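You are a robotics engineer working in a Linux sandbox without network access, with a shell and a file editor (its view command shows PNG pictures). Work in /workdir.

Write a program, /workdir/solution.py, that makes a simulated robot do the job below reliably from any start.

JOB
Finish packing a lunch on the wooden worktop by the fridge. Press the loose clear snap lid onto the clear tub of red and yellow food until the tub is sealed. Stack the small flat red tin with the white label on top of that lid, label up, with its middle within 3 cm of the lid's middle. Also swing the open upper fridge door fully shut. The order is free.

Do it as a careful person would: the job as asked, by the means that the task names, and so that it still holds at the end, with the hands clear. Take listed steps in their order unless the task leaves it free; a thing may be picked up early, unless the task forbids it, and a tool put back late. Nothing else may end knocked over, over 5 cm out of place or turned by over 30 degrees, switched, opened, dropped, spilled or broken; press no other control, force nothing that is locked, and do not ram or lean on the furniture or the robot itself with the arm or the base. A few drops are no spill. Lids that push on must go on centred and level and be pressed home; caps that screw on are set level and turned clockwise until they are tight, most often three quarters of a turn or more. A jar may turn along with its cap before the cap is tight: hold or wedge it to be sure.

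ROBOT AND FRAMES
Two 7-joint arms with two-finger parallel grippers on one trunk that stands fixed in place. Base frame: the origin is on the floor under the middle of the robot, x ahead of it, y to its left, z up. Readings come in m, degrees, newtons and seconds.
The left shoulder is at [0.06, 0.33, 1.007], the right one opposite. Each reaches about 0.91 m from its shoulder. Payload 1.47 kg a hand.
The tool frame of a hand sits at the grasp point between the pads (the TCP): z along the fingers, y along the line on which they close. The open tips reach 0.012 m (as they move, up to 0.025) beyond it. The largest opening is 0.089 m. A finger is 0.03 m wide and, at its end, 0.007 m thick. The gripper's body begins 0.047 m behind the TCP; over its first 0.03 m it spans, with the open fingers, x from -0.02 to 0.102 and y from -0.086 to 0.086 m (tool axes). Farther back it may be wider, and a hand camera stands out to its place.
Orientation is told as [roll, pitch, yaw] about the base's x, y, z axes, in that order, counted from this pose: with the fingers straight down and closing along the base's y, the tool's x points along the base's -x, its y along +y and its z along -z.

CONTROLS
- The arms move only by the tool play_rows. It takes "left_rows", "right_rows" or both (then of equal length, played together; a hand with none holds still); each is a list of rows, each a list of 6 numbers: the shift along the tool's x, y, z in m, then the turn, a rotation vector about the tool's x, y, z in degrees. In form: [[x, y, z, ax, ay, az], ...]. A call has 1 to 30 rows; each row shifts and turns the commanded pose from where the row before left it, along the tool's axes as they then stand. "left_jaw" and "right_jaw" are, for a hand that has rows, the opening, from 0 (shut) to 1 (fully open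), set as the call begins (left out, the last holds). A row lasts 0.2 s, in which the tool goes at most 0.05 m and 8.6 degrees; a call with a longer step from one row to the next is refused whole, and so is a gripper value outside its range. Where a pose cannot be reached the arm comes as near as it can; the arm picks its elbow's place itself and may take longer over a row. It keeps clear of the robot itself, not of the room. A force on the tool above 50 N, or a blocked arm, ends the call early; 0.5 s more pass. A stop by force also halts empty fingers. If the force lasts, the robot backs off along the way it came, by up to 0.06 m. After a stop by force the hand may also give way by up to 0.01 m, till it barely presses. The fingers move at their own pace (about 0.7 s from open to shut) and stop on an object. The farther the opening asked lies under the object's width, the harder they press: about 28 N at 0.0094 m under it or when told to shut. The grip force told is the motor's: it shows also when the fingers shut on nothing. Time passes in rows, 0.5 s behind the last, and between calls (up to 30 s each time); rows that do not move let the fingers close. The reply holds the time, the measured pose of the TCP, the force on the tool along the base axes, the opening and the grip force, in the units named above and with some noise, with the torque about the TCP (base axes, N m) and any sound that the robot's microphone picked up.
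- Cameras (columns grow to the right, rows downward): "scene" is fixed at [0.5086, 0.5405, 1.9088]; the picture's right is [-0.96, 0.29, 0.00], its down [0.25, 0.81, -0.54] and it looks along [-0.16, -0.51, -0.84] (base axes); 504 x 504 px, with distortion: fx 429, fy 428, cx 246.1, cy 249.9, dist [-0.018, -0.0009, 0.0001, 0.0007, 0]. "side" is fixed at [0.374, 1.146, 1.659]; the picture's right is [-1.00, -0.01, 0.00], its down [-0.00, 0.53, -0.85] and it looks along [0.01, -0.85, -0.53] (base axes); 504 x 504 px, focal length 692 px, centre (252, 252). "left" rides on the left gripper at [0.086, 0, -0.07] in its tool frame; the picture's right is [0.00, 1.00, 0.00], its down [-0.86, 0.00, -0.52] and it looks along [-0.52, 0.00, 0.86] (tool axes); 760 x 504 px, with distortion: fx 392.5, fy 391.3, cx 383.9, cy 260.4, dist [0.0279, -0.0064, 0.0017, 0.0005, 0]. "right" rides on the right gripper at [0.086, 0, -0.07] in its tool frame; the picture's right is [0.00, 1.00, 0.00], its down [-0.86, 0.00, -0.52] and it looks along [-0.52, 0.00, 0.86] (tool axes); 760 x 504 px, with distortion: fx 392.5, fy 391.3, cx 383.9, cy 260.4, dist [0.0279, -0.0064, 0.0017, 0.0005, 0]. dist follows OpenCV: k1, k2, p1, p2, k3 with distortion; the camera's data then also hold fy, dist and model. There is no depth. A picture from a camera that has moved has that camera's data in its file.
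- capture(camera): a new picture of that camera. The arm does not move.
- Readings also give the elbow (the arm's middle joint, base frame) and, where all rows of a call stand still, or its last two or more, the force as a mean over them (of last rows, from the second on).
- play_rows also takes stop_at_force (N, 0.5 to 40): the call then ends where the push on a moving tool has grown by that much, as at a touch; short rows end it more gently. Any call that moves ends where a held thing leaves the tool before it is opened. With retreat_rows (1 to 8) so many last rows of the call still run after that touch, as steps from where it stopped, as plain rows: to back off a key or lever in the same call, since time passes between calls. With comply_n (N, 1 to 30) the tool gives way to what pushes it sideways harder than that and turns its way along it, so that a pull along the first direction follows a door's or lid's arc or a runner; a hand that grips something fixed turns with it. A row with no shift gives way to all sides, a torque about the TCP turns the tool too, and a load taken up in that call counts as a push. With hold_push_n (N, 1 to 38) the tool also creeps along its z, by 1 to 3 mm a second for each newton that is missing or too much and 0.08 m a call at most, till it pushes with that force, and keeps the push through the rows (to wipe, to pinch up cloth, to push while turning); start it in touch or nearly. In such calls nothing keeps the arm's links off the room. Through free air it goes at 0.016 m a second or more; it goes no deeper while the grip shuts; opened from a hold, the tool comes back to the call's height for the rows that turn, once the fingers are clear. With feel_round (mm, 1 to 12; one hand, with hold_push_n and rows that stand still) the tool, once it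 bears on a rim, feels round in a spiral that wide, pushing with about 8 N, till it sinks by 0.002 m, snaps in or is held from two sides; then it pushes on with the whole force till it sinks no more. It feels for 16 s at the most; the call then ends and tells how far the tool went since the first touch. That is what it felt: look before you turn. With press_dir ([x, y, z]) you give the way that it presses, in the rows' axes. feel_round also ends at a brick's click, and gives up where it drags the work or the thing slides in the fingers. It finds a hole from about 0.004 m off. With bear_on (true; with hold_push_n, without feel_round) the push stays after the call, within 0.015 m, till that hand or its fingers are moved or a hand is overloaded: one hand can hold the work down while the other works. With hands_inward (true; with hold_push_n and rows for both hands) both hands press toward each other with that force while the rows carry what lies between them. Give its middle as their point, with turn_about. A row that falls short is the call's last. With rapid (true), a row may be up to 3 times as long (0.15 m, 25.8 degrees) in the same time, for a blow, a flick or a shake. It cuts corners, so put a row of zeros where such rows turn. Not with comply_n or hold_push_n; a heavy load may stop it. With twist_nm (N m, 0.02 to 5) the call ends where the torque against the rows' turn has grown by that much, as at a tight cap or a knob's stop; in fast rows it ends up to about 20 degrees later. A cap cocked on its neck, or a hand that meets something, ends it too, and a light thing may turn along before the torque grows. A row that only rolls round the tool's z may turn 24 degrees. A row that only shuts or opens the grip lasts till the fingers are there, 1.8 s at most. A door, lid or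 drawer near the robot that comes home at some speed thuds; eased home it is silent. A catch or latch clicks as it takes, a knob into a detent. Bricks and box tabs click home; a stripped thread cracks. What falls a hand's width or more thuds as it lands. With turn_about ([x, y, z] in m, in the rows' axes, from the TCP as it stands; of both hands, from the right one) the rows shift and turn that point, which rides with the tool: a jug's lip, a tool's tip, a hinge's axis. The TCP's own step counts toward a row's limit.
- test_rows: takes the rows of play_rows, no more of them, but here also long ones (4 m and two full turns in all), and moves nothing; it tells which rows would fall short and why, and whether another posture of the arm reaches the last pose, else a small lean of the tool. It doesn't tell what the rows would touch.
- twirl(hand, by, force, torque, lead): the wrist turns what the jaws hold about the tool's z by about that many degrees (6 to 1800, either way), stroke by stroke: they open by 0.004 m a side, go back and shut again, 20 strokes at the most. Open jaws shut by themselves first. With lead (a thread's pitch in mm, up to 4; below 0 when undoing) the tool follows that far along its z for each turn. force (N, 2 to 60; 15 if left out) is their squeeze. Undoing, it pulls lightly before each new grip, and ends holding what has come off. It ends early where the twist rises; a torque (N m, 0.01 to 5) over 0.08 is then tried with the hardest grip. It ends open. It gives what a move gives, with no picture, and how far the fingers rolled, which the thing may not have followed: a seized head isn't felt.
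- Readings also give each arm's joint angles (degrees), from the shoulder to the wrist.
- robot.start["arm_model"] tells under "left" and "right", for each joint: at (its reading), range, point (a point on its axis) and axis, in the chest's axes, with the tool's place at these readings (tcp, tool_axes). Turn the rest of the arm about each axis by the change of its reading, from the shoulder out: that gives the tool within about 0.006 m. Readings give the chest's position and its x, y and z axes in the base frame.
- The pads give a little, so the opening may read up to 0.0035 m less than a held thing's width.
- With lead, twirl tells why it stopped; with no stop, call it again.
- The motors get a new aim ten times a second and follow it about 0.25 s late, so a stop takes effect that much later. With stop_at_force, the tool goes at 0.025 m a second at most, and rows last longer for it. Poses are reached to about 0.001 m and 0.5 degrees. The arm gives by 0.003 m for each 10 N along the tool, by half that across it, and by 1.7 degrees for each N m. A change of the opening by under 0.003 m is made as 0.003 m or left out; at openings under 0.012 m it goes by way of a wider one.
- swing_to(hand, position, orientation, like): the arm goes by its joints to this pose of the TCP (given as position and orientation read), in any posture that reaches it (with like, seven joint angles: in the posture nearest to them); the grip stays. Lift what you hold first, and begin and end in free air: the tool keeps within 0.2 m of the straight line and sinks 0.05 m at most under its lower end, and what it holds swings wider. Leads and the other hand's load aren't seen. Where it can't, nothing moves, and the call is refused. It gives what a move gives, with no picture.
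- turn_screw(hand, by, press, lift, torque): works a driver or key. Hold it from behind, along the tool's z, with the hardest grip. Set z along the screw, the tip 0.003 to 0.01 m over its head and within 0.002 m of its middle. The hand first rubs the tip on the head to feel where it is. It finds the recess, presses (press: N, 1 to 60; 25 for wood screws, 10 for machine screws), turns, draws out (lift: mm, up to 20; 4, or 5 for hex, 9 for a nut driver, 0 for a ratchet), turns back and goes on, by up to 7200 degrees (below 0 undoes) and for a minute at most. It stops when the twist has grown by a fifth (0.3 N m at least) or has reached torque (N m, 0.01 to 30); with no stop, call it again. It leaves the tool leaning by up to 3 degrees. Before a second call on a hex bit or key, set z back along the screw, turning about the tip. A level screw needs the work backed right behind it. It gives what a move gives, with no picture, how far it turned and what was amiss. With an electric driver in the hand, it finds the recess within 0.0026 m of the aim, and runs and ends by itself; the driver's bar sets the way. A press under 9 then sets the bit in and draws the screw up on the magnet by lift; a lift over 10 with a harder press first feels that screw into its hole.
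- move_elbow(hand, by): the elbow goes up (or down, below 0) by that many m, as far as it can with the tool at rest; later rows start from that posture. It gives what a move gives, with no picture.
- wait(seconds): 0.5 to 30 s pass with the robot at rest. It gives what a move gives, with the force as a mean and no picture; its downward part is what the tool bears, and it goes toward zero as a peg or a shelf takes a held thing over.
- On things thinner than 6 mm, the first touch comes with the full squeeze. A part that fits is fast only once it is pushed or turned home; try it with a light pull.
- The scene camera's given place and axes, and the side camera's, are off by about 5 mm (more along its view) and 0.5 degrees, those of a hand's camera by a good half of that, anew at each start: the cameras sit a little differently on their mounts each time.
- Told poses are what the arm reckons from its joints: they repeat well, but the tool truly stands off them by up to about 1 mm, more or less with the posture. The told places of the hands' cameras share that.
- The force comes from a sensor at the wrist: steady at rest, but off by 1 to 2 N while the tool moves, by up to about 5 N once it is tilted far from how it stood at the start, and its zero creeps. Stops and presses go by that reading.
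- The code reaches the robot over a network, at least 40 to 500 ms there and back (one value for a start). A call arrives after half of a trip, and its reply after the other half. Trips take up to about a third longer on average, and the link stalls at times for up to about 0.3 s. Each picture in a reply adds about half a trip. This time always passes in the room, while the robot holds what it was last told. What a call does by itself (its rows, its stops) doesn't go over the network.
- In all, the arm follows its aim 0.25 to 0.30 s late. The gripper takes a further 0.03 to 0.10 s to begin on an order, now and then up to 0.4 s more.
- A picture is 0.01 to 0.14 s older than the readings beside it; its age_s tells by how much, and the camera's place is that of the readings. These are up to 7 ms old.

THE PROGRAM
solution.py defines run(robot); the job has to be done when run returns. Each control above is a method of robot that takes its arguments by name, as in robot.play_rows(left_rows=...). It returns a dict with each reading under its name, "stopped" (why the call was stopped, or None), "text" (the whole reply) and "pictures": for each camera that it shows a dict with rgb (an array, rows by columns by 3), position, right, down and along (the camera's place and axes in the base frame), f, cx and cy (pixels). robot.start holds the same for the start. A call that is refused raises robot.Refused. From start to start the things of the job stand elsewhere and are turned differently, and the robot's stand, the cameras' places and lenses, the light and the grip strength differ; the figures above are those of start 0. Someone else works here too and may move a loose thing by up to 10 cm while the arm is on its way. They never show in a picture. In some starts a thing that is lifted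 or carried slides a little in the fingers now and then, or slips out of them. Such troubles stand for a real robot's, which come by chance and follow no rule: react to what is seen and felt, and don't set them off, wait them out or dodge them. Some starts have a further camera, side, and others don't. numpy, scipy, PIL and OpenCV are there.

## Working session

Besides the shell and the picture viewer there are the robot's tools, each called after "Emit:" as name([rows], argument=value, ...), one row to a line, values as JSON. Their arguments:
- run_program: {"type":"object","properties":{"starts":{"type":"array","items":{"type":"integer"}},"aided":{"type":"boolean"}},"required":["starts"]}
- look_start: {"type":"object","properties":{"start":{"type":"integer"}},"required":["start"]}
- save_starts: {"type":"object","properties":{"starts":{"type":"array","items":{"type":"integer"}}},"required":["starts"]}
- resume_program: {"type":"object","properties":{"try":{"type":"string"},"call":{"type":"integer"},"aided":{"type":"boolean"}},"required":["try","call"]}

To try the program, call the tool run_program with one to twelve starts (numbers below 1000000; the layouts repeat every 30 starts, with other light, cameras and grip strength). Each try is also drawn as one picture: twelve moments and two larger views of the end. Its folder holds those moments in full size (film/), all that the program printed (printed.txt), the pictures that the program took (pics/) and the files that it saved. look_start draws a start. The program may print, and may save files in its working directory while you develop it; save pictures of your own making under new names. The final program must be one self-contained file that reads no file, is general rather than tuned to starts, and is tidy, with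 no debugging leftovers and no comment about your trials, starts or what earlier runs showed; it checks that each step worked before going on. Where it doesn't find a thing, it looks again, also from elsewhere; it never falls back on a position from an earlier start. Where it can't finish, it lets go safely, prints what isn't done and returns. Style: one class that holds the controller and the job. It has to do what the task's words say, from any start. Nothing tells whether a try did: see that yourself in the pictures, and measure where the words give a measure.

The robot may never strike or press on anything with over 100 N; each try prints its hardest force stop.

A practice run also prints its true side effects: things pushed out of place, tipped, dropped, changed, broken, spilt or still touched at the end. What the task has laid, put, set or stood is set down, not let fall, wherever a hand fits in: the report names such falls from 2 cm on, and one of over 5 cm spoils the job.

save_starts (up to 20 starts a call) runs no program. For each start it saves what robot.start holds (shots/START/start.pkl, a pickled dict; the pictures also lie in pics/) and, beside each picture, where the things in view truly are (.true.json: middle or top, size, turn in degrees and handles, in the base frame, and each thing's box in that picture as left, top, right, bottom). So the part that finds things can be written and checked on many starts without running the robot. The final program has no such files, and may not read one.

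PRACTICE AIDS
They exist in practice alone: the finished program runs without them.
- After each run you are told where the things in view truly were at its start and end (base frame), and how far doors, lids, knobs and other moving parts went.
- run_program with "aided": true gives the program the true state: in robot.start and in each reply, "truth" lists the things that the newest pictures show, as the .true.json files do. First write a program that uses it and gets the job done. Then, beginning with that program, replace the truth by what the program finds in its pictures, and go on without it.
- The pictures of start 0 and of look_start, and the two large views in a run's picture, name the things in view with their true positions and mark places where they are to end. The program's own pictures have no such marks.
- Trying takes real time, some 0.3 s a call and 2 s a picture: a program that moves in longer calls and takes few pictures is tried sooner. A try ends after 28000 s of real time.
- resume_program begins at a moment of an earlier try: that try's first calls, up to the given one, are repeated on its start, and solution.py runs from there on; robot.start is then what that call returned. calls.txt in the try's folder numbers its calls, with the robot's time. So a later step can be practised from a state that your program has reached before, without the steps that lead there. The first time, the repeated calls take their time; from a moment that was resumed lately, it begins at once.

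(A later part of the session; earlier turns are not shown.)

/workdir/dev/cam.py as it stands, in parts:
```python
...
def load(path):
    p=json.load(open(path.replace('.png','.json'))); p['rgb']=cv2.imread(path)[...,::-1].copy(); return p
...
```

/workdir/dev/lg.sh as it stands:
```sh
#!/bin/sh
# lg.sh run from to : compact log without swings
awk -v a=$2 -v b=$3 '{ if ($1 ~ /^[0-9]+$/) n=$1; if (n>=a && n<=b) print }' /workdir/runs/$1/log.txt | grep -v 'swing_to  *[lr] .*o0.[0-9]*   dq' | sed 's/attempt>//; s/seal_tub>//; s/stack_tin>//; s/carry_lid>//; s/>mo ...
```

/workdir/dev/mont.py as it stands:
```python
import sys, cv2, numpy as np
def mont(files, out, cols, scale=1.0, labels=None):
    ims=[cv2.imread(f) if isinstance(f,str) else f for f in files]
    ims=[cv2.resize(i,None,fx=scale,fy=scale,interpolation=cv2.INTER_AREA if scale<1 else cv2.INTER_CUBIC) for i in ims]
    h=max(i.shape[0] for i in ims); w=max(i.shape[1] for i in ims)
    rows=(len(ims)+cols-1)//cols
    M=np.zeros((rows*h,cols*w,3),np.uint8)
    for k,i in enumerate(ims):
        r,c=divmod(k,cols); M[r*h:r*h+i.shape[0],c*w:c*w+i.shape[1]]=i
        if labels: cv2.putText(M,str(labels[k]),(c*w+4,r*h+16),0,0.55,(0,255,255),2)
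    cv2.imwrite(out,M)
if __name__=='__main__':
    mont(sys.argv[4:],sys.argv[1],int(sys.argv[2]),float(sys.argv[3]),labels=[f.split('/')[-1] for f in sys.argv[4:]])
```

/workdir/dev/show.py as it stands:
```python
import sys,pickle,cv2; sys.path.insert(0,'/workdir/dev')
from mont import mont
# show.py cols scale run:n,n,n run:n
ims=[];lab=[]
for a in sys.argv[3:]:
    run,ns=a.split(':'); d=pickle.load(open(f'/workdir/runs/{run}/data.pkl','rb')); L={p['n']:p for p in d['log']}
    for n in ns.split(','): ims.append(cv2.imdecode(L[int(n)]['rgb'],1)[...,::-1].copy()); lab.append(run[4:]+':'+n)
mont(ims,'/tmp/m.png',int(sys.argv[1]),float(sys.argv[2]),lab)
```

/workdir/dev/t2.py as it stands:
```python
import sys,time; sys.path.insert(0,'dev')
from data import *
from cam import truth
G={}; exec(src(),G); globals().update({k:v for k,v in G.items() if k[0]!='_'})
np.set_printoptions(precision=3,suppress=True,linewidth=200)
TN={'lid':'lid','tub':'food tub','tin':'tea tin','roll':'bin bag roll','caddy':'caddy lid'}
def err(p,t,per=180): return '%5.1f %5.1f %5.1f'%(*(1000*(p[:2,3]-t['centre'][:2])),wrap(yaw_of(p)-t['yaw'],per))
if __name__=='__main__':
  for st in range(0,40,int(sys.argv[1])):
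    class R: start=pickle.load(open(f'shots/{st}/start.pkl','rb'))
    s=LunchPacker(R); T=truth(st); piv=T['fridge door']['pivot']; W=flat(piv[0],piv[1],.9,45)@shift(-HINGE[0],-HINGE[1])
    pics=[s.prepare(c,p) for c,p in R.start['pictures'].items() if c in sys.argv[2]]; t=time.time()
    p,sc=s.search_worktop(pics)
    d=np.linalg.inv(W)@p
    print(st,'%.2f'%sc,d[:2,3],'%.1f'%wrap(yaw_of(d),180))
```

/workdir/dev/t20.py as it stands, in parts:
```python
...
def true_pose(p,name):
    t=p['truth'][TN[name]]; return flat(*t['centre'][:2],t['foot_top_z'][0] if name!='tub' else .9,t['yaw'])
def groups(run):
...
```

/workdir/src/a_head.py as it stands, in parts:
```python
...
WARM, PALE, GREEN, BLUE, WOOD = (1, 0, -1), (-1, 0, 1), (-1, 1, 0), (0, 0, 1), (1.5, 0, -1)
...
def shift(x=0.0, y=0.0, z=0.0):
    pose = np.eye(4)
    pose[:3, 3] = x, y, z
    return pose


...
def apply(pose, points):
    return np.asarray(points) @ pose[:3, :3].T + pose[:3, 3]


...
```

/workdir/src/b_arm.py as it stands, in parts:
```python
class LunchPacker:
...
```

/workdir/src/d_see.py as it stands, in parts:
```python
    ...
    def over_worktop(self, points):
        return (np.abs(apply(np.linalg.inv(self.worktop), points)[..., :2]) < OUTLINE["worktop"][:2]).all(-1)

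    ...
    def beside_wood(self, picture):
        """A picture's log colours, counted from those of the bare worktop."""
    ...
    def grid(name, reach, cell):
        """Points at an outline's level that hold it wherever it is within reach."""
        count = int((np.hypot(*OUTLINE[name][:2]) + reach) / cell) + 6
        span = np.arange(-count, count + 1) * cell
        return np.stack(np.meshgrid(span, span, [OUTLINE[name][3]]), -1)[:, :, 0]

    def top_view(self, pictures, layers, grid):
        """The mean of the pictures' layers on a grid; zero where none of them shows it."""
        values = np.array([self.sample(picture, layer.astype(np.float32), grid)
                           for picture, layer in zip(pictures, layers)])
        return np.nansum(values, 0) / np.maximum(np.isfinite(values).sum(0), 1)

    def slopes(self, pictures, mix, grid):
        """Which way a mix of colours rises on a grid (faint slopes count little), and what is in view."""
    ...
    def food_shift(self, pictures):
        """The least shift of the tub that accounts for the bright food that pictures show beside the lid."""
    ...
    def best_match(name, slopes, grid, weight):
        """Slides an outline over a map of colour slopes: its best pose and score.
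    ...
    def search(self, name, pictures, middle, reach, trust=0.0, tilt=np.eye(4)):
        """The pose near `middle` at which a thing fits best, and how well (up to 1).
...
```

Emit:
run_program(starts=[150,156,157,158,161,162,165,166], aided=true)

```text
start 150: the program ran to its end; ended at 219 s after 129 calls; force stops 0; side effects: none; picture: runs/041_start150/film.png
truly, at the start (base frame, m): fridge door middle [0.669, -0.622, 1.262], turned to 35.0 degrees (shut 0.0, open 112.0); food tub middle [0.486, 0.165, 0.927], turned -132.0 degrees; tea tin middle [0.55, 0.073, 0.913], turned 70.0 degrees; lid middle [0.332, 0.332, 0.905], turned 45.0 degrees
truly, at the end (base frame, m): fridge door middle [0.755, -0.471, 1.262], turned to 0.0 degrees (shut 0.0, open 112.0); food tub middle [0.485, 0.163, 0.927], turned -132.0 degrees; tea tin middle [0.55, 0.073, 0.913], turned 70.0 degrees; lid middle [0.485, 0.163, 0.952], turned 47.0 degrees; bin bag roll middle [0.605, 0.293, 0.922], turned 135.0 degrees
truly, parts that move: fridge door turns from 0 (shut) to 112 (open) degrees: 35 at the start, -0 to 35 on the way, 0 at the end
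Setback (seal the tub): the lid slipped out

start 156: the program ran to its end; ended at 454 s after 254 calls; force stops 0; side effects: none; picture: runs/041_start156/film.png
truly, at the start (base frame, m): fridge door middle [0.669, -0.622, 1.262], turned to 35.0 degrees (shut 0.0, open 112.0); food tub middle [0.489, 0.239, 0.927], turned -149.0 degrees; tea tin middle [0.588, -0.014, 0.913], turned 121.0 degrees; lid middle [0.332, 0.332, 0.905], turned 45.0 degrees; caddy lid middle [0.73, 0.246, 0.968], turned 45.0 degrees; bin bag roll middle [0.603, 0.387, 0.922], turned 135.0 degrees; tea bag caddy middle [0.73, 0.246, 0.931], turned 45.0 degrees
truly, at the end (base frame, m): fridge door middle [0.755, -0.471, 1.262], turned to 0.0 degrees (shut 0.0, open 112.0); food tub middle [0.531, 0.26, 0.927], turned -144.0 degrees; tea tin middle [0.588, -0.014, 0.913], turned 121.0 degrees; lid middle [0.531, 0.26, 0.952], turned 36.0 degrees; bin bag roll middle [0.603, 0.387, 0.922], turned 135.0 degrees; caddy lid middle [0.73, 0.246, 0.968], turned 45.0 degrees
truly, parts that move: fridge door turns from 0 (shut) to 112 (open) degrees: 35 at the start, -0 to 35 on the way, 0 at the end; minute timer knob turns from 0 (shut) to 300 (open) degrees: 0 at the start, 0 to 0 on the way, 0 at the end
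Setback (seal the tub): test drop 0.020
Setback (seal the tub): the lid did not snap on

start 157: the program ran to its end; ended at 502 s after 227 calls; force stops 0; side effects: food tub/cap on the floor; picture: runs/041_start157/film.png
truly, at the start (base frame, m): fridge door middle [0.669, -0.622, 1.262], turned to 35.0 degrees (shut 0.0, open 112.0); food tub middle [0.453, 0.199, 0.927], turned -53.0 degrees; tea tin middle [0.602, 0.094, 0.913], turned -101.0 degrees; lid middle [0.332, 0.332, 0.905], turned 45.0 degrees; bin bag roll middle [0.63, 0.36, 0.922], turned 135.0 degrees; caddy lid middle [0.757, 0.218, 0.968], turned 45.0 degrees
truly, at the end (base frame, m): fridge door middle [0.755, -0.471, 1.262], turned to 0.0 degrees (shut 0.0, open 112.0); food tub middle [0.453, 0.199, 0.927], turned -53.0 degrees; tea tin middle [0.602, 0.094, 0.913], turned -101.0 degrees; lid middle [0.318, 0.155, 0.005], turned 136.0 degrees; bin bag roll middle [0.63, 0.36, 0.922], turned 135.0 degrees; utensil unit top drawer middle [0.505, 0.346, 0.767], slid to 0.0 (shut 0.0, open 0.384)
truly, parts that move: fridge door turns from 0 (shut) to 112 (open) degrees: 35 at the start, -0 to 35 on the way, 0 at the end; utensil unit top drawer slides from 0 (shut) to 384 (open) mm: 0 at the start, 0 to 0 on the way, 0 at the end; utensil unit middle drawer slides from 0 (shut) to 384 (open) mm: 0 at the start, 0 to 0 on the way, 0 at the end
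Setback (seal the tub): test drop 0.065
Setback (seal the tub): the lid is not to be seen where it was
Setback (seal the tub): the lid is not to be seen where it was
Setback (seal the tub): the lid is not to be seen where it was
NOT DONE (seal the tub): the lid is not to be seen where it was
NOT DONE (stack the tin): the tub is not sealed

start 158: the program ran to its end; ended at 494 s after 256 calls; force stops 0; side effects: food tub was pushed out of place; picture: runs/041_start158/film.png
truly, at the start (base frame, m): fridge door middle [0.704, -0.657, 1.262], turned to 35.0 degrees (shut 0.0, open 112.0); food tub middle [0.537, 0.201, 0.927], turned 107.0 degrees; tea tin middle [0.617, -0.053, 0.913], turned -7.0 degrees; lid middle [0.368, 0.297, 0.905], turned 45.0 degrees; bin bag roll middle [0.654, 0.271, 0.922], turned 135.0 degrees
truly, at the end (base frame, m): fridge door middle [0.791, -0.506, 1.262], turned to 0.0 degrees (shut 0.0, open 112.0); food tub middle [0.602, 0.194, 0.927], turned 110.0 degrees; tea tin middle [0.617, -0.053, 0.913], turned -7.0 degrees; lid middle [0.602, 0.194, 0.952], turned 110.0 degrees; bin bag roll middle [0.66, 0.277, 0.922], turned 130.0 degrees; utensil unit top drawer middle [0.54, 0.311, 0.767], slid to 0.0 (shut 0.0, open 0.384); minute timer knob middle [0.528, 0.639, 0.889], turned to 0.0 degrees (shut 0.0, open 300.0)
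truly, parts that move: fridge door turns from 0 (shut) to 112 (open) degrees: 35 at the start, -0 to 35 on the way, 0 at the end; utensil unit top drawer slides from 0 (shut) to 384 (open) mm: 0 at the start, 0 to 0 on the way, 0 at the end; minute timer knob turns from 0 (shut) to 300 (open) degrees: 0 at the start, 0 to 0 on the way, 0 at the end; utensil unit middle drawer slides from 0 (shut) to 384 (open) mm: 0 at the start, 0 to 0 on the way, 0 at the end; contact grill lid turns from 0 (shut) to 98 (open) degrees: -0 at the start, -0 to -0 on the way, -0 at the end; contact grill dial turns from 0 (shut) to 160 (open) degrees: 0 at the start, 0 to 0 on the way, 0 at the end; warming drawer knob turns from 0 (shut) to 80 (open) degrees: -0 at the start, -0 to -0 on the way, -0 at the end; grill knob turns from 0 (shut) to 160 (open) degrees: -0 at the start, -0 to -0 on the way, -0 at the end
Setback (seal the tub): test drop 0.020
Setback (seal the tub): the lid did not snap on

start 161: the program ran to its end; ended at 483 s after 246 calls; force stops 0; side effects: none; picture: runs/041_start161/film.png
truly, at the start (base frame, m): fridge door middle [0.669, -0.693, 1.262], turned to 35.0 degrees (shut 0.0, open 112.0); food tub middle [0.525, 0.124, 0.927], turned -150.0 degrees; tea tin middle [0.635, -0.068, 0.913], turned 8.0 degrees; lid middle [0.332, 0.262, 0.905], turned 45.0 degrees
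truly, at the end (base frame, m): fridge door middle [0.755, -0.542, 1.262], turned to 0.0 degrees (shut 0.0, open 112.0); food tub middle [0.465, 0.13, 0.927], turned -151.0 degrees; tea tin middle [0.635, -0.068, 0.913], turned 8.0 degrees; lid middle [0.465, 0.13, 0.952], turned 30.0 degrees; bin bag roll middle [0.62, 0.3, 0.922], turned 135.0 degrees
truly, parts that move: fridge door turns from 0 (shut) to 112 (open) degrees: 35 at the start, -0 to 35 on the way, 0 at the end; contact grill dial turns from 0 (shut) to 160 (open) degrees: 0 at the start, 0 to 0 on the way, 0 at the end; contact grill lid turns from 0 (shut) to 98 (open) degrees: -0 at the start, -0 to -0 on the way, -0 at the end; minute timer knob turns from 0 (shut) to 300 (open) degrees: 0 at the start, 0 to 0 on the way, 0 at the end; warming drawer knob turns from 0 (shut) to 80 (open) degrees: -0 at the start, -0 to -0 on the way, -0 at the end; grill knob turns from 0 (shut) to 160 (open) degrees: -0 at the start, -0 to -0 on the way, -0 at the end
Setback (seal the tub): test drop 0.065
Setback (seal the tub): the lid did not snap on

start 162: the program ran to its end; ended at 1227 s after 460 calls; force stops 0; side effects: none; picture: runs/041_start162/film.png
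truly, at the start (base frame, m): fridge door middle [0.704, -0.657, 1.262], turned to 35.0 degrees (shut 0.0, open 112.0); food tub middle [0.541, 0.23, 0.927], turned 76.0 degrees; tea tin middle [0.689, 0.046, 0.913], turned 99.0 degrees; lid middle [0.368, 0.297, 0.905], turned 45.0 degrees
truly, at the end (base frame, m): fridge door middle [0.791, -0.506, 1.262], turned to 0.0 degrees (shut 0.0, open 112.0); food tub middle [0.49, 0.239, 0.927], turned 82.0 degrees; tea tin middle [0.689, 0.046, 0.913], turned 99.0 degrees; lid middle [0.373, 0.26, 0.905], turned 83.0 degrees; bin bag roll middle [0.711, 0.329, 0.922], turned 135.0 degrees
truly, parts that move: fridge door turns from 0 (shut) to 112 (open) degrees: 35 at the start, -0 to 35 on the way, 0 at the end
Setback (seal the tub): test drop 0.065
Setback (seal the tub): the lid did not get onto the tub
Setback (seal the tub): the lid did not get onto the tub
Setback (seal the tub): the lid did not get onto the tub
NOT DONE (seal the tub): the lid did not get onto the tub
NOT DONE (stack the tin): the tub is not sealed

start 165: the program ran to its end; ended at 377 s after 183 calls; force stops 0; side effects: none; picture: runs/041_start165/film.png
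truly, at the start (base frame, m): fridge door middle [0.634, -0.587, 1.262], turned to 35.0 degrees (shut 0.0, open 112.0); food tub middle [0.444, 0.318, 0.927], turned -138.0 degrees; tea tin middle [0.612, 0.112, 0.913], turned -134.0 degrees; lid middle [0.297, 0.368, 0.905], turned 45.0 degrees; caddy lid middle [0.692, 0.284, 0.968], turned 45.0 degrees
truly, at the end (base frame, m): fridge door middle [0.72, -0.436, 1.262], turned to -0.0 degrees (shut 0.0, open 112.0); food tub middle [0.454, 0.312, 0.927], turned -140.0 degrees; tea tin middle [0.612, 0.112, 0.913], turned -134.0 degrees; lid middle [0.454, 0.312, 0.952], turned 39.0 degrees; bin bag roll middle [0.564, 0.426, 0.922], turned 135.0 degrees; caddy lid middle [0.692, 0.284, 0.968], turned 45.0 degrees; tea bag caddy middle [0.693, 0.284, 0.931], turned 45.0 degrees; utensil unit top drawer middle [0.469, 0.381, 0.767], slid to 0.0 (shut 0.0, open 0.384)
truly, parts that move: fridge door turns from 0 (shut) to 112 (open) degrees: 35 at the start, -0 to 35 on the way, -0 at the end; utensil unit top drawer slides from 0 (shut) to 384 (open) mm: 0 at the start, 0 to 0 on the way, 0 at the end; warming drawer knob turns from 0 (shut) to 80 (open) degrees: -0 at the start, -0 to -0 on the way, -0 at the end; utensil unit middle drawer slides from 0 (shut) to 384 (open) mm: 0 at the start, 0 to 0 on the way, 0 at the end; contact grill lid turns from 0 (shut) to 98 (open) degrees: -0 at the start, -0 to -0 on the way, -0 at the end
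Setback (seal the tub): test drop 0.080

start 166: the program ran to its end; ended at 479 s after 262 calls; force stops 0; side effects: none; picture: runs/041_start166/film.png
truly, at the start (base frame, m): fridge door middle [0.669, -0.622, 1.262], turned to 35.0 degrees (shut 0.0, open 112.0); food tub middle [0.491, 0.269, 0.927], turned -145.0 degrees; tea tin middle [0.663, 0.156, 0.913], turned 157.0 degrees; lid middle [0.332, 0.332, 0.905], turned 45.0 degrees
truly, at the end (base frame, m): fridge door middle [0.755, -0.471, 1.262], turned to 0.0 degrees (shut 0.0, open 112.0); food tub middle [0.53, 0.257, 0.927], turned -142.0 degrees; tea tin middle [0.663, 0.156, 0.913], turned 157.0 degrees; lid middle [0.53, 0.257, 0.952], turned 37.0 degrees; bin bag roll middle [0.598, 0.392, 0.922], turned 135.0 degrees; caddy lid middle [0.726, 0.25, 0.968], turned 45.0 degrees; utensil unit top drawer middle [0.505, 0.346, 0.767], slid to 0.0 (shut 0.0, open 0.384); tea bag caddy middle [0.726, 0.25, 0.931], turned 45.0 degrees
truly, parts that move: fridge door turns from 0 (shut) to 112 (open) degrees: 35 at the start, -0 to 35 on the way, 0 at the end; utensil unit top drawer slides from 0 (shut) to 384 (open) mm: 0 at the start, 0 to 0 on the way, 0 at the end; minute timer knob turns from 0 (shut) to 300 (open) degrees: 0 at the start, 0 to 0 on the way, 0 at the end; warming drawer knob turns from 0 (shut) to 80 (open) degrees: -0 at the start, -0 to -0 on the way, -0 at the end; utensil unit middle drawer slides from 0 (shut) to 384 (open) mm: 0 at the start, 0 to 0 on the way, 0 at the end; contact grill lid turns from 0 (shut) to 98 (open) degrees: -0 at the start, -0 to -0 on the way, -0 at the end; contact grill dial turns from 0 (shut) to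 160 (open) degrees: 0 at the start, 0 to 0 on the way, 0 at the end; grill knob turns from 0 (shut) to 160 (open) degrees: 0 at the start, 0 to 0 on the way, 0 at the end
Setback (seal the tub): test drop 0.080
Setback (seal the tub): the lid did not snap on
```

```bash
cd /workdir; cat > dev/ev.sh <<'E'
#!/bin/sh
# ev.sh run : one line per event, with the truth whenever it has changed
python - $1 <<'P'
import sys,re
last=None; lastop=None
for l in open('/workdir/runs/%s/log.txt'%sys.argv[1]):
    l=l.rstrip(); w=l.split()
    if not w: continue
    if l.startswith('   #'):
        if w[1] in('plan','DROP'): print(l[:110])
        continue
    m=re.search(r'food tub (\[.*?\]) (\S+) t(\d+).* lid (\[.*?\]) (\S+) t(\d+)',l)
    if m:
        k=m.groups()
        if k!=last and 'tub_below' not in l: print('      %s tub %s %s lid %s %s t%s'%(w[0],k[0][:-8]+']',k[1],k[3],k[4],k[5]))
        last=k
    op=re.findall(r'survey|take_lid|release_lid|topple_lid|slide_lid|rub_lid|push_lid|take_tin|release_tin|shut_door',l)
    if op and op[-1]!=lastop and 'swing' not in l: lastop=op[-1]; print(w[0],lastop,end=' ')
    if 'snap' in l: print('SNAP',end=' ')
print()
P
E
chmod +x dev/ev.sh; dev/lg.sh 041_start150 44 72 200 | grep -v search; for r in 158 162; do dev/ev.sh 041_start$r; done
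```

```text
44 put_lid_on>glance right tub [0.486,0.165,0.927] -132.0 t0 tin [0.55,0.073,0.913] 70.0 t0 lid [0.332,0.332,0.905] 45.0 t0
45 t81 put_lid_on>take_lid  l [0.4119,0.4117,0.9453] F[0.0,0.0,0.4] o0.0448 r [0.2564,0.2562,0.9474] F[0.2,0.1,-0.3] o0.0000   
46 t83 put_lid_on>take_lid {'stop_at_force': 5} l [0.4116,0.4119,0.9255] F[-0.2,-0.1,0.6] o0.0448 r [0.2567,0.2554,0.9275] F[0.0,0.1,-0.1] o0.0000   
47 t84 put_lid_on>take_lid  l [0.4087,0.4081,0.925] F[0.2,0.5,0.2] o0.0448 r [0.26,0.2591,0.9271] F[0.2,0.0,-0.1] o0.0000   
48 t87 put_lid_on>take_lid play_rows {'hold_push_n': 11.0} l [0.4077,0.4074,0.9274] F[6.6,7.9,0.3] o0.0452 r [0.2598,0.2609,0.9269] F[-5.8,-7.4,3.1] o0.0000   
49 t88 put_lid_on>take_lid wait  l [0.4077,0.4074,0.9274] F[6.3,7.8,0.4] o0.0452 r [0.2598,0.2609,0.9269] F[-5.9,-7.4,3.1] o0.0000   
   # DROP 0.035 [-0.0252  0.0243] -12.48556311384366
50 t90 put_lid_on>blo>bring_lid_over>move_lid  l [0.4051,0.4035,0.9678] F[-0.1,0.1,0.2] o0.0448 r [0.2635,0.2624,0.9692] F[0.1,0.3,0.0] o0.0000   
51 t91 put_lid_on>release_lid  l [0.4092,0.408,0.9677] F[0.0,0.3,0.3] o0.0448 r [0.2596,0.2589,0.9702] F[0.2,0.2,0.0] o0.0000   
52 t92 put_lid_on>release_lid  l [0.4091,0.408,1.018] F[0.1,0.2,0.0] o0.0448 r [0.2597,0.2586,1.0201] F[0.2,0.3,-0.1] o0.0000   
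56 t101 survey>look>set_jaw  l [0.4091,0.408,1.0178] F[0.1,0.2,0.2] o0.0000   
59 survey>look left tub [0.486,0.165,0.927] -132.0 t0 tin [0.55,0.073,0.913] 70.0 t0 lid [0.33,0.331,0.905] 45.0 t0
61 survey>look left tub [0.486,0.165,0.927] -132.0 t0 tin [0.55,0.073,0.913] 70.0 t0 lid [0.33,0.331,0.905] 45.0 t0
64 survey>look left tub [0.486,0.165,0.927] -132.0 t0 tin [0.55,0.073,0.913] 70.0 t0 lid [0.33,0.331,0.905] 45.0 t0
   # refine lid [0.33   0.3319 0.9   ] 45.1 c0.99 tub [0.4862 0.1651 0.9   ] 47.4 c1.00 worktop [0.5173 0.2992 0.9   ] 44.9 c0.78
65 survey>find_things>align_scene scene tub [0.486,0.165,0.927] -132.0 t0 tin [0.55,0.073,0.913] 70.0 t0 lid [0.33,0.331,0.905] 45.0 t0
   # refine lid [0.33   0.3319 0.9   ] 45.2 c0.99 tub [0.4862 0.1651 0.9   ] 47.4 c1.00 worktop [0.5172 0.299  0.9   ] 44.9 c0.83
68 put_lid_on>plan_to_tub>measure>look left tub [0.486,0.165,0.927] -132.0 t0 tin [0.55,0.073,0.913] 70.0 t0 lid [0.33,0.331,0.905] 45.0 t0
71 put_lid_on>plan_to_tub>measure>look left tub [0.486,0.165,0.927] -132.0 t0 tin [0.55,0.073,0.913] 70.0 t0 lid [0.33,0.331,0.905] 45.0 t0
1 survey       3 tub [0.537, 0.201] 107.0 lid [0.368, 0.297, 0.905] 45.0 t0
11 shut_door    # plan half 0.09 psi 45>107 [0.5362 0.2017 0.9488] [-0. -0.  0.] [-11.  -0.  90.]
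40 take_lid    # DROP 0.02 [-0.0199 -0.0024] 2.1073736632615407
57 release_lid 62 survey       66 tub [0.537, 0.201] 107.0 lid [0.514, 0.199, 0.956] 108.0 t5
84 rub_lid 90 push_lid       103 tub [0.577, 0.195] 109.0 lid [0.554, 0.189, 0.955] 109.0 t5
119 rub_lid 123 push_lid       138 tub [0.6, 0.195] 110.0 lid [0.579, 0.187, 0.955] 110.0 t5
   # plan half 0.09 psi 109>54 [0.463  0.3431 0.9   ] [ -0.  -0. 180.] [-11.  10.  90.]
157 take_lid 174 release_lid 179 survey       181 tub [0.601, 0.195] 110.0 lid [0.463, 0.34, 0.905] 55.0 t0
   # plan half 0.09 psi 56>110 [0.6007 0.1948 0.9488] [ -0.  -0. 180.] [-19.  10.  90.]
208 take_lid 228 release_lid       236 tub [0.601, 0.195] 110.0 lid [0.601, 0.195, 0.953] 110.0 t0
246 rub_lid 247 push_lid SNAP 
1 survey       3 tub [0.541, 0.23] 76.0 lid [0.368, 0.297, 0.905] 45.0 t0
11 shut_door    # plan half 0.09 psi 45>76 [0.5413 0.2293 0.9488] [-0. -0.  0.] [-3. -0. 90.]
42 take_lid    # DROP 0.065 [-0.0631  0.0156] 9.035741079971189
56 release_lid 60 survey       63 tub [0.541, 0.23] 76.0 lid [0.458, 0.248, 0.936] 76.0 t31
72 topple_lid       77 tub [0.49, 0.239] 82.0 lid [0.375, 0.26, 0.931] 82.0 t25
77 survey 86 topple_lid       92 tub [0.49, 0.239] 82.0 lid [0.373, 0.26, 0.905] 83.0 t0
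92 survey 101 topple_lid 107 survey 116 topple_lid 122 survey 131 topple_lid 137 survey 146 topple_lid 152 survey 171 topple_lid 177 survey 186 topple_lid 192 survey 201 topple_lid 207 survey 216 topple_lid 222 survey 231 topple_lid 237 survey 246 topple_lid 252 survey 271 topple_lid 277 survey 286 topple_lid 292 survey 301 topple_lid 307 survey 316 topple_lid 322 survey 331 topple_lid 337 survey 346 topple_lid 352 survey 371 topple_lid 377 survey 386 topple_lid 392 survey 401 topple_lid 407 survey 416 topple_lid 422 survey 431 topple_lid 437 survey 446 topple_lid 452 survey 
```

```bash
cd /workdir && dev/lg.sh 041_start158 80 100 150 | grep -v "#"; dev/lg.sh 041_start162 70 76 200 | grep -v "#"; dev/lg.sh 041_start162 97 104 170 | awk '/search lid/{printf "%s ", $NF; next} {print}'; for r in 156 161 165 166; do dev/ev.sh 041_start$r | grep -v "# plan" ; done
```

```text
80 press_lid>glance scene tub [0.537,0.201,0.927] 107.0 t0 tin [0.617,-0.053,0.913] -7.0 t0 lid [0.514,0.199,0.956] 108.0 t5 [0.944,0.969]
81 press_lid>glance left tub [0.537,0.201,0.927] 107.0 t0 tin [0.617,-0.053,0.913] -7.0 t0 lid [0.514,0.199,0.956] 108.0 t5 [0.944,0.969]
82 t170 press_lid>lower  l [0.5142,0.1994,0.9975] F[0.2,0.4,0.5] o0.0000   
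83 t172 press_lid>lower {'stop_at_force': 3} l [0.515,0.1991,0.9858] F[-0.1,0.3,1.4] o0.0000 STOP 6 (left hand)
84 t176 press_lid>rub_lid {'hold_push_n': 3} l [0.5173,0.1986,0.9858] F[-0.4,-0.2,2.9] o0.0000   
85 t179 press_lid>rub_lid {'hold_push_n': 3} l [0.5187,0.199,0.9855] F[-0.8,-0.8,2.7] o0.0000   
86 t183 press_lid>rub_lid {'hold_push_n': 3} l [0.5207,0.1982,0.9848] F[-1.2,-0.8,2.8] o0.0000   
87 t186 press_lid>rub_lid {'hold_push_n': 3} l [0.5224,0.2001,0.9846] F[-0.6,-1.1,2.7] o0.0000   
88 t190 press_lid>rub_lid {'hold_push_n': 3} l [0.5228,0.1989,0.984] F[-0.2,-1.0,2.4] o0.0000   
89 t193 press_lid>rub_lid {'hold_push_n': 3} l [0.5256,0.1991,0.9822] F[0.2,-1.2,2.9] o0.0000   
90 t195 press_lid>push_lid  l [0.5258,0.1993,0.9817] F[-1.7,0.0,8.8] o0.0000   
91 t196 press_lid>push_lid  l [0.5262,0.1992,0.9815] F[-2.2,1.2,14.8] o0.0000   
92 t198 press_lid>push_lid  l [0.5264,0.1991,0.9814] F[-2.8,0.3,18.9] o0.0000   
93 t199 press_lid>push_lid  l [0.5265,0.199,0.9813] F[-2.6,1.5,24.3] o0.0000   
94 t200 press_lid>push_lid  l [0.5266,0.1988,0.9812] F[-3.5,1.8,30.2] o0.0000   
95 t202 press_lid>push_lid  l [0.5266,0.1987,0.9812] F[-3.6,1.7,35.5] o0.0000   
96 t203 press_lid>push_lid  l [0.5266,0.1987,0.9811] F[-4.9,0.9,40.8] o0.0000   
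97 t204 press_lid>push_lid  l [0.5264,0.1986,0.9811] F[-2.6,1.3,43.8] o0.0000   
98 t206 press_lid>push_lid  l [0.5261,0.1986,0.9811] F[-1.1,1.0,45.1] o0.0000   
99 t207 press_lid>push_lid  l [0.5259,0.1986,0.981] F[-1.7,1.0,46.4] o0.0000   
100 t210 press_lid>push_lid  l [0.5261,0.1994,0.982] F[-1.2,-1.3,4.7] o0.0000   
72 t145 put_lid_on>topple_lid>lower {'stop_at_force': 3} l [0.5547,0.2464,0.9374] F[-0.1,0.0,0.1] o0.0000   
73 t151 put_lid_on>topple_lid {'stop_at_force': 6} l [0.4511,0.2458,0.9381] F[0.4,-0.1,0.2] o0.0000   
74 t153 put_lid_on  l [0.4505,0.246,1.0174] F[-0.1,0.0,-0.3] o0.0000   
97 put_lid_on>survey>look left tub [0.49,0.239,0.927] 82.0 t0 tin [0.689,0.046,0.913] 99.0 t0 lid [0.373,0.26,0.905] 83.0 t0
   # search worktop [0.5523 0.2636 0.9   ] 45.5 score 0.43
0.57    # search tub [0.4893 0.2426 0.9   ] 81.3 score 0.77
   # search roll [0.7113 0.3326 0.9   ] 135.4 score 0.88
   # search caddy [0.8343 0.1856 0.9   ] 44.2 score 0.55
0.13 0.22 0.18 0.24 0.39 0.51 0.58 0.49 0.32 0.21 0.15 0.14 0.20 0.20 0.28 0.25 0.29 0.13 0.13 0.12 0.14 0.02 0.20 0.10 0.20 0.15    # refine lid [0.3778 0.2561 0.9161] -97.6 c0.55 tub [0.4897 0.2391 0.9   ] 82.6 c0.98 worktop [0.5523 0.2637 0.9   ] 45.0 c0.84
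98 put_lid_on>survey>find_things>align_scene scene tub [0.49,0.239,0.927] 82.0 t0 tin [0.689,0.046,0.913] 99.0 t0 lid [0.373,0.26,0.905] 83.0 t0
   # search worktop [0.5523 0.2637 0.9   ] 44.2 score 0.59
   # refine lid [0.3762 0.2552 0.9158] -98.9 c0.77 tub [0.4898 0.2392 0.9   ] 82.6 c0.98 worktop [0.5522 0.2636 0.9   ] 45.0 c0.85
   # search tin [0.6913 0.0456 0.9   ] 98.8 score 0.65
   # search tin [0.4059 0.1951 0.9253] 85.9 score 0.00
101 t232 put_lid_on>topple_lid>lower {'stop_at_force': 3} l [0.4698,0.2562,0.9811] F[0.0,0.2,0.4] o0.0000   
102 t238 put_lid_on>topple_lid {'stop_at_force': 6} l [0.3682,0.2564,0.9813] F[-0.1,0.2,-0.2] o0.0000   
103 t240 put_lid_on  l [0.3686,0.2562,1.061] F[-0.1,-0.1,0.0] o0.0000   
1 survey       3 tub [0.489, 0.239] -149.0 lid [0.332, 0.332, 0.905] 45.0 t0
43 take_lid    # DROP 0.02 [ 0.0002 -0.02  ] 0.08010426559030392
57 release_lid 62 survey       65 tub [0.489, 0.239] -149.0 lid [0.489, 0.217, 0.957] 32.0 t5
83 rub_lid 89 push_lid       102 tub [0.503, 0.247] -146.0 lid [0.503, 0.23, 0.957] 34.0 t4
118 rub_lid 124 push_lid       137 tub [0.529, 0.26] -144.0 lid [0.523, 0.253, 0.957] 36.0 t3
158 take_lid 173 release_lid 179 survey       182 tub [0.531, 0.26] -144.0 lid [0.39, 0.393, 0.905] 5.0 t0
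209 take_lid 227 release_lid       234 tub [0.531, 0.26] -144.0 lid [0.531, 0.262, 0.956] 37.0 t2
243 rub_lid 244 push_lid SNAP 
1 survey       3 tub [0.525, 0.124] -150.0 lid [0.332, 0.262, 0.905] 45.0 t0
43 take_lid    # DROP 0.065 [0.0528 0.038 ] 8.490571802991866
59 release_lid 64 survey       68 tub [0.468, 0.146] -149.0 lid [0.522, 0.177, 0.954] 28.0 t5
86 rub_lid 89 push_lid       103 tub [0.464, 0.138] -150.0 lid [0.524, 0.17, 0.953] 25.0 t6
113 rub_lid 115 push_lid       129 tub [0.46, 0.134] -151.0 lid [0.527, 0.166, 0.953] 22.0 t6
143 take_lid 163 release_lid 170 survey       173 tub [0.463, 0.131] -151.0 lid [0.427, 0.302, 0.905] -58.0 t0
199 take_lid 222 release_lid       228 tub [0.463, 0.131] -151.0 lid [0.461, 0.13, 0.955] 29.0 t2
237 rub_lid 238 push_lid SNAP 
1 survey       3 tub [0.444, 0.318] -138.0 lid [0.297, 0.368, 0.905] 45.0 t0
49 take_lid    # DROP 0.08 [ 0.0619 -0.0507] 5.129985416240544
64 release_lid 69 survey       71 tub [0.444, 0.318] -138.0 lid [0.508, 0.264, 0.938] 45.0 t32
79 topple_lid       85 tub [0.453, 0.312] -140.0 lid [0.539, 0.229, 0.905] 41.0 t0
85 survey 103 slide_lid       111 tub [0.453, 0.312] -140.0 lid [0.51, 0.181, 0.905] 41.0 t0
138 take_lid 155 release_lid       164 tub [0.453, 0.313] -140.0 lid [0.451, 0.311, 0.956] 41.0 t2
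174 rub_lid 175 push_lid SNAP 
1 survey       3 tub [0.491, 0.269] -145.0 lid [0.332, 0.332, 0.905] 45.0 t0
47 take_lid    # DROP 0.08 [-0.0668  0.0441] 13.779048622000296
59 release_lid 64 survey       66 tub [0.439, 0.306] -142.0 lid [0.423, 0.313, 0.957] 48.0 t4
84 rub_lid 90 push_lid       103 tub [0.486, 0.297] -145.0 lid [0.473, 0.311, 0.955] 46.0 t5
119 rub_lid 124 push_lid       138 tub [0.515, 0.277] -143.0 lid [0.501, 0.293, 0.955] 45.0 t5
159 take_lid 174 release_lid 181 survey       185 tub [0.515, 0.277] -143.0 lid [0.329, 0.371, 0.905] 6.0 t0
212 take_lid 231 release_lid       238 tub [0.515, 0.277] -143.0 lid [0.514, 0.28, 0.955] 38.0 t3
247 rub_lid 252 push_lid SNAP 
```

```bash
cd /workdir && dev/lg.sh 041_start162 56 72 170 | awk '/search lid/{printf "%s ", $NF; next} {print}' | tail -14; python dev/show.py 3 0.75 041_start162:63,65,68,92,94,97
```

```text
63 survey>look left tub [0.541,0.23,0.927] 76.0 t0 tin [0.689,0.046,0.913] 99.0 t0 lid [0.458,0.248,0.936] 76.0 t31
65 survey>look left tub [0.541,0.23,0.927] 76.0 t0 tin [0.689,0.046,0.913] 99.0 t0 lid [0.458,0.248,0.936] 76.0 t31
68 survey>look left tub [0.541,0.23,0.927] 76.0 t0 tin [0.689,0.046,0.913] 99.0 t0 lid [0.458,0.248,0.936] 76.0 t31
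   # search worktop [0.5521 0.2633 0.9   ] 45.5 score 0.42
0.19    # search tub [0.9031 0.1793 0.9   ] 41.8 score 0.55
   # search roll [0.7111 0.3323 0.9   ] 135.4 score 0.89
   # search caddy [0.8311 0.1853 0.9   ] 44.2 score 0.59
0.24 0.15 0.11 0.09 0.11 0.15 0.26 0.23 0.16 0.10 0.11 0.10 0.13 0.24 0.41 0.22 0.15 0.11 0.09 0.03 0.05 0.17 0.31 0.16 0.13 0.11    # refine lid [0.4618 0.2461 0.9344] -101.4 c0.71 tub [0.9054 0.1784 0.9   ] 39.7 c0.31 worktop [0.552  0.2638 0.9   ] 45.1 c0.85
69 survey>find_things>align_scene scene tub [0.541,0.23,0.927] 76.0 t0 tin [0.689,0.046,0.913] 99.0 t0 lid [0.458,0.248,0.936] 76.0 t31
   # search worktop [0.552  0.2638 0.9   ] 44.2 score 0.60
   # refine lid [0.4609 0.246  0.934 ] -102.6 c0.78 tub [0.9054 0.1784 0.9   ] 40.0 c0.33 worktop [0.5521 0.2639 0.9   ] 45.1 c0.87
   # search tin [0.6911 0.0453 0.9   ] 98.8 score 0.67
   # search tin [0.387  0.1751 0.943 ] 0.0 score -0.00
72 t145 put_lid_on>topple_lid>lower {'stop_at_force': 3} l [0.5547,0.2464,0.9374] F[-0.1,0.0,0.1] o0.0000   
```

View /tmp/m.png

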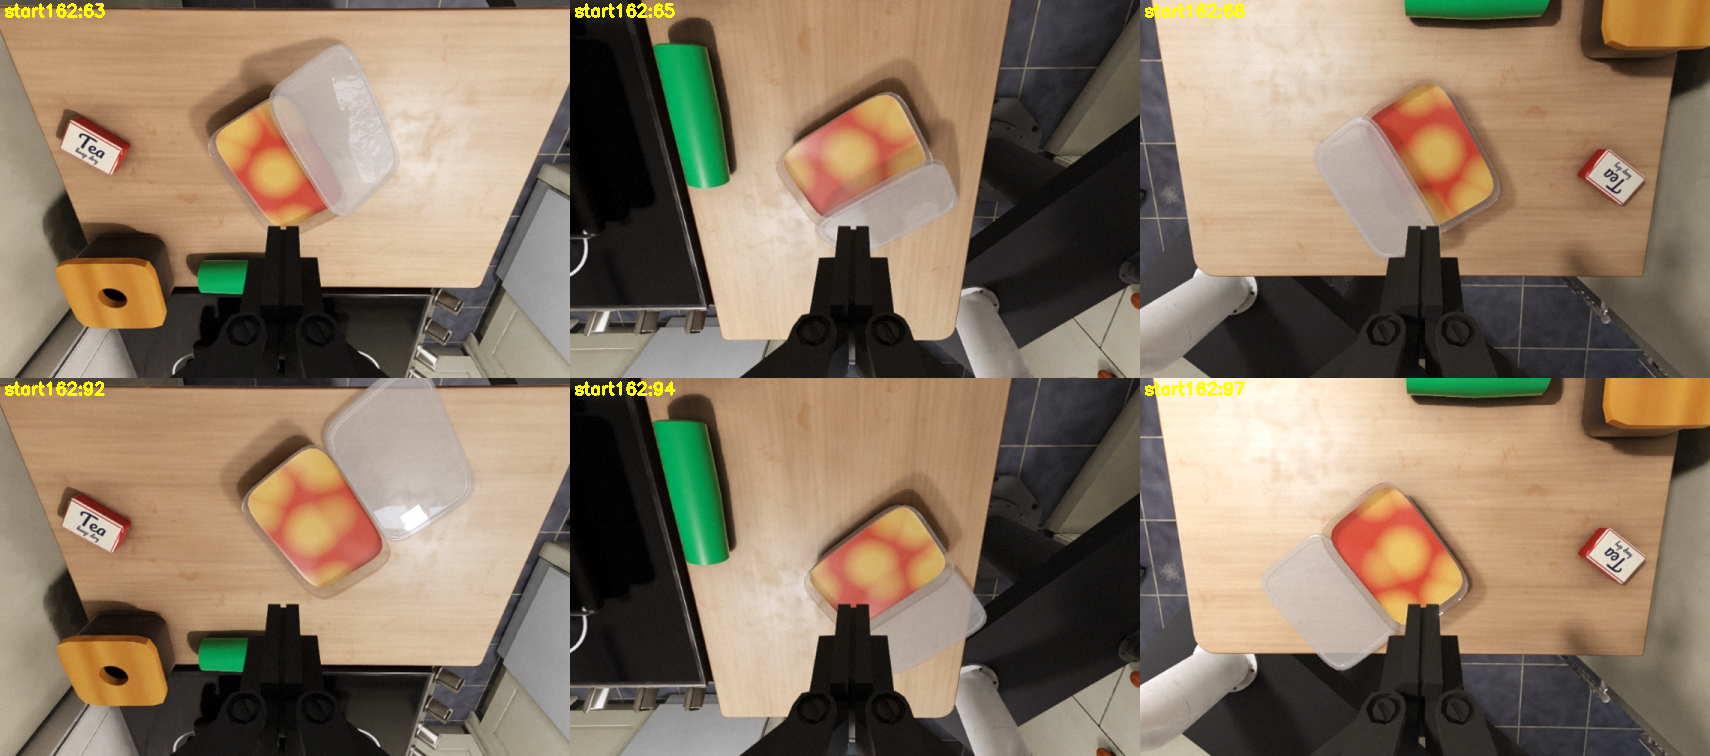

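```bash
cd /workdir && cat > dev/t34.py <<'E'
from t20 import *
oldm=LunchPacker.marker
V=[(0.3,0.2,-9),(0.3,0.2,-0.8),(0.45,0.15,-0.8),(0.55,0.1,-0.8)]
for f in sorted(sum([glob.glob('runs/'+a+'/data.pkl') for a in sys.argv[1:]],[])):
  run=f.split('/')[1]
  s,pics=load(G,run,lambda p:'survey>look' in p['tag'] and (p['n']<12 or run[:3]=='041' and p['n']<75))
  for k in range(0,len(pics)-2,3):
    g=pics[k:k+3]; at(s,g[-1]); T=true_pose(g[-1],'tub'); out=[]
    pts=apply(shift(*s.worktop[:3,3]),s.grid('tub',0.36,0.003)); sl=s.slopes(g,WARM,pts); far=np.linalg.norm(pts[...,:2]-T[:2,3],axis=-1)>0.08
    for th,sh,li in V:
        marks=[(s.beside_wood(p)@(1,-1,0)>th)&(s.beside_wood(p)[...,0]>li) for p in g]
        w=np.clip(cv2.blur(s.top_view(g,marks,pts),(35,35))/sh,0,1)*s.over_worktop(pts)
        a=s.best_match('tub',sl,s.grid('tub',0.36,0.003),w*~far); b=s.best_match('tub',sl,s.grid('tub',0.36,0.003),w*far)
        out.append('%.2f/%.2f'%(a[1],b[1]))
    print(run,g[0]['n'],*out,'e%.0f'%(1e3*np.linalg.norm(a[0][:2,3]+s.worktop[:2,3]-T[:2,3])),flush=True)
E
python dev/t34.py '041*' '038*' '035*'
```

```text
035_start133 6 0.55/0.28 0.55/0.15 0.55/0.08 0.55/0.08 e0
035_start134 6 0.81/0.14 0.81/0.05 0.81/0.05 0.81/0.07 e3
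035_start135 6 0.69/0.11 0.69/0.10 0.69/0.10 0.69/0.12 e1
035_start136 6 0.62/0.14 0.62/0.07 0.62/0.07 0.62/0.07 e5
035_start137 6 0.74/0.20 0.74/0.09 0.74/0.05 0.74/0.05 e2
035_start138 6 0.73/0.21 0.73/0.21 0.73/0.21 0.73/0.21 e1
038_start139 3 0.82/0.13 0.82/0.07 0.82/0.07 0.82/0.07 e1
038_start140 3 0.78/0.24 0.78/0.16 0.78/0.17 0.78/0.17 e1
038_start141 3 0.81/0.28 0.81/0.28 0.81/0.31 0.81/0.31 e2
038_start142 3 0.52/0.11 0.52/0.03 0.52/0.03 0.52/0.02 e3
038_start143 3 0.77/0.15 0.77/0.14 0.77/0.14 0.77/0.14 e2
038_start144 3 0.79/0.12 0.79/0.03 0.79/0.04 0.79/0.05 e3
038_start145 3 0.67/0.23 0.67/0.23 0.67/0.24 0.67/0.24 e2
038_start146 3 0.80/0.18 0.80/0.15 0.80/0.18 0.80/0.19 e2
038_start147 3 0.75/0.09 0.75/0.03 0.75/0.03 0.75/0.03 e2
038_start148 3 0.70/0.16 0.70/0.06 0.70/0.04 0.70/0.04 e4
038_start149 3 0.76/0.22 0.76/0.15 0.76/0.13 0.76/0.13 e2
041_start150 3 0.79/0.16 0.79/0.16 0.79/0.13 0.79/0.15 e2
041_start150 59 0.81/0.27 0.81/0.20 0.81/0.16 0.81/0.18 e2
041_start156 3 0.67/0.09 0.67/0.09 0.67/0.09 0.67/0.09 e2
041_start156 65 0.01/0.27 0.01/0.14 0.01/0.00 0.02/0.01 e1
041_start157 3 0.77/0.25 0.77/0.13 0.77/0.13 0.77/0.13 e3
041_start158 3 0.80/0.10 0.80/0.09 0.80/0.09 0.80/0.09 e4
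041_start158 66 0.08/0.20 0.08/0.12 0.09/0.03 0.12/0.04 e3
041_start161 3 0.67/0.20 0.67/0.09 0.67/0.10 0.67/0.11 e3
041_start161 68 0.28/0.34 0.28/0.17 0.34/0.01 0.37/0.01 e2
041_start162 3 0.69/0.17 0.69/0.07 0.69/0.02 0.69/0.03 e2
041_start162 63 0.50/0.52 0.50/0.39 0.50/0.03 0.50/0.03 e2
041_start165 3 0.58/0.14 0.58/0.14 0.58/0.14 0.58/0.14 e4
041_start166 3 0.67/0.11 0.67/0.10 0.67/0.10 0.67/0.10 e5
041_start166 66 0.01/0.16 0.01/0.06 0.01/0.01 0.00/0.00 e21
```

```bash
cd /workdir && cat > dev/t35.py <<'E'
from t20 import *
for f in sorted(sum([glob.glob('runs/'+a+'/data.pkl') for a in sys.argv[1:]],[])):
  run=f.split('/')[1]
  s,pics=load(G,run,lambda p:'press_lid' in p['tag']); g=[]; out=[]
  for p in pics:
    g.append(p)
    if 'glance' in p['tag'] and p['camera']=='left':
        at(s,p); T=p['truth']; t=np.subtract(T['food tub']['centre'][:2],s.things['tub'][:2,3])
        out.append('%s: %s %s'%((t*100).round(),(s.food_shift(g[-4:-2])*100).round(),(s.food_shift(g[-2:])*100).round())); g=[]
  print(run,*out,sep=' | ',flush=True)
E
python dev/t35.py '041*' '038*' '035*'
```

```text
035_start133 | [0. 0.]: [0. 0.] [0. 0.]
035_start134 | [-0. -0.]: [0. 0.] [0. 0.]
035_start135 | [-0.  0.]: [0. 0.] [0. 0.]
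035_start136 | [-0.  0.]: [0. 0.] [0. 0.]
035_start137 | [-0.  0.]: [0. 0.] [0. 0.]
035_start138 | [-0.  0.]: [0. 0.] [0. 0.]
038_start139 | [ 0. -0.]: [0. 0.] [0. 0.]
038_start140 | [-0. -0.]: [0. 0.] [0. 0.]
038_start141 | [0. 0.]: [0. 0.] [0. 0.]
038_start142 | [0. 0.]: [0. 0.] [0. 0.]
038_start143 | [0. 0.]: [0. 0.] [0. 0.]
038_start144 | [0. 0.]: [0. 0.] [0. 0.]
038_start145 | [0. 0.]: [0. 0.] [0. 0.]
038_start146 | [-0. -0.]: [0. 0.] [0. 0.]
038_start147 | [-0. -0.]: [0. 0.] [0. 0.]
038_start148 | [-0. -0.]: [0. 0.] [0. 0.]
038_start149 | [0. 0.]: [0. 0.] [0. 0.]
041_start150 | [-0.  0.]: [0. 0.] [0. 0.]
041_start156 | [0. 2.]: [-1.  1.] [0. 1.] | [0. 2.]: [0. 0.] [0. 0.] | [ 0. -0.]: [0. 0.] [0. 0.]
041_start157
041_start158 | [2. 0.]: [2. 0.] [2. 0.] | [2. 1.]: [2. 0.] [2. 0.] | [0. 0.]: [0. 0.] [0. 0.]
041_start161 | [-5. -3.]: [-5. -3.] [-4. -4.] | [-6. -3.]: [-6. -3.] [-5. -3.] | [0. 0.]: [0. 0.] [0. 0.]
041_start162
041_start165 | [0. 0.]: [0. 0.] [0. 0.]
041_start166 | [ 1. -1.]: [ 1. -1.] [ 1. -1.] | [ 1. -1.]: [ 2. -1.] [ 2. -1.] | [-0. -0.]: [0. 0.] [0. 0.]
```

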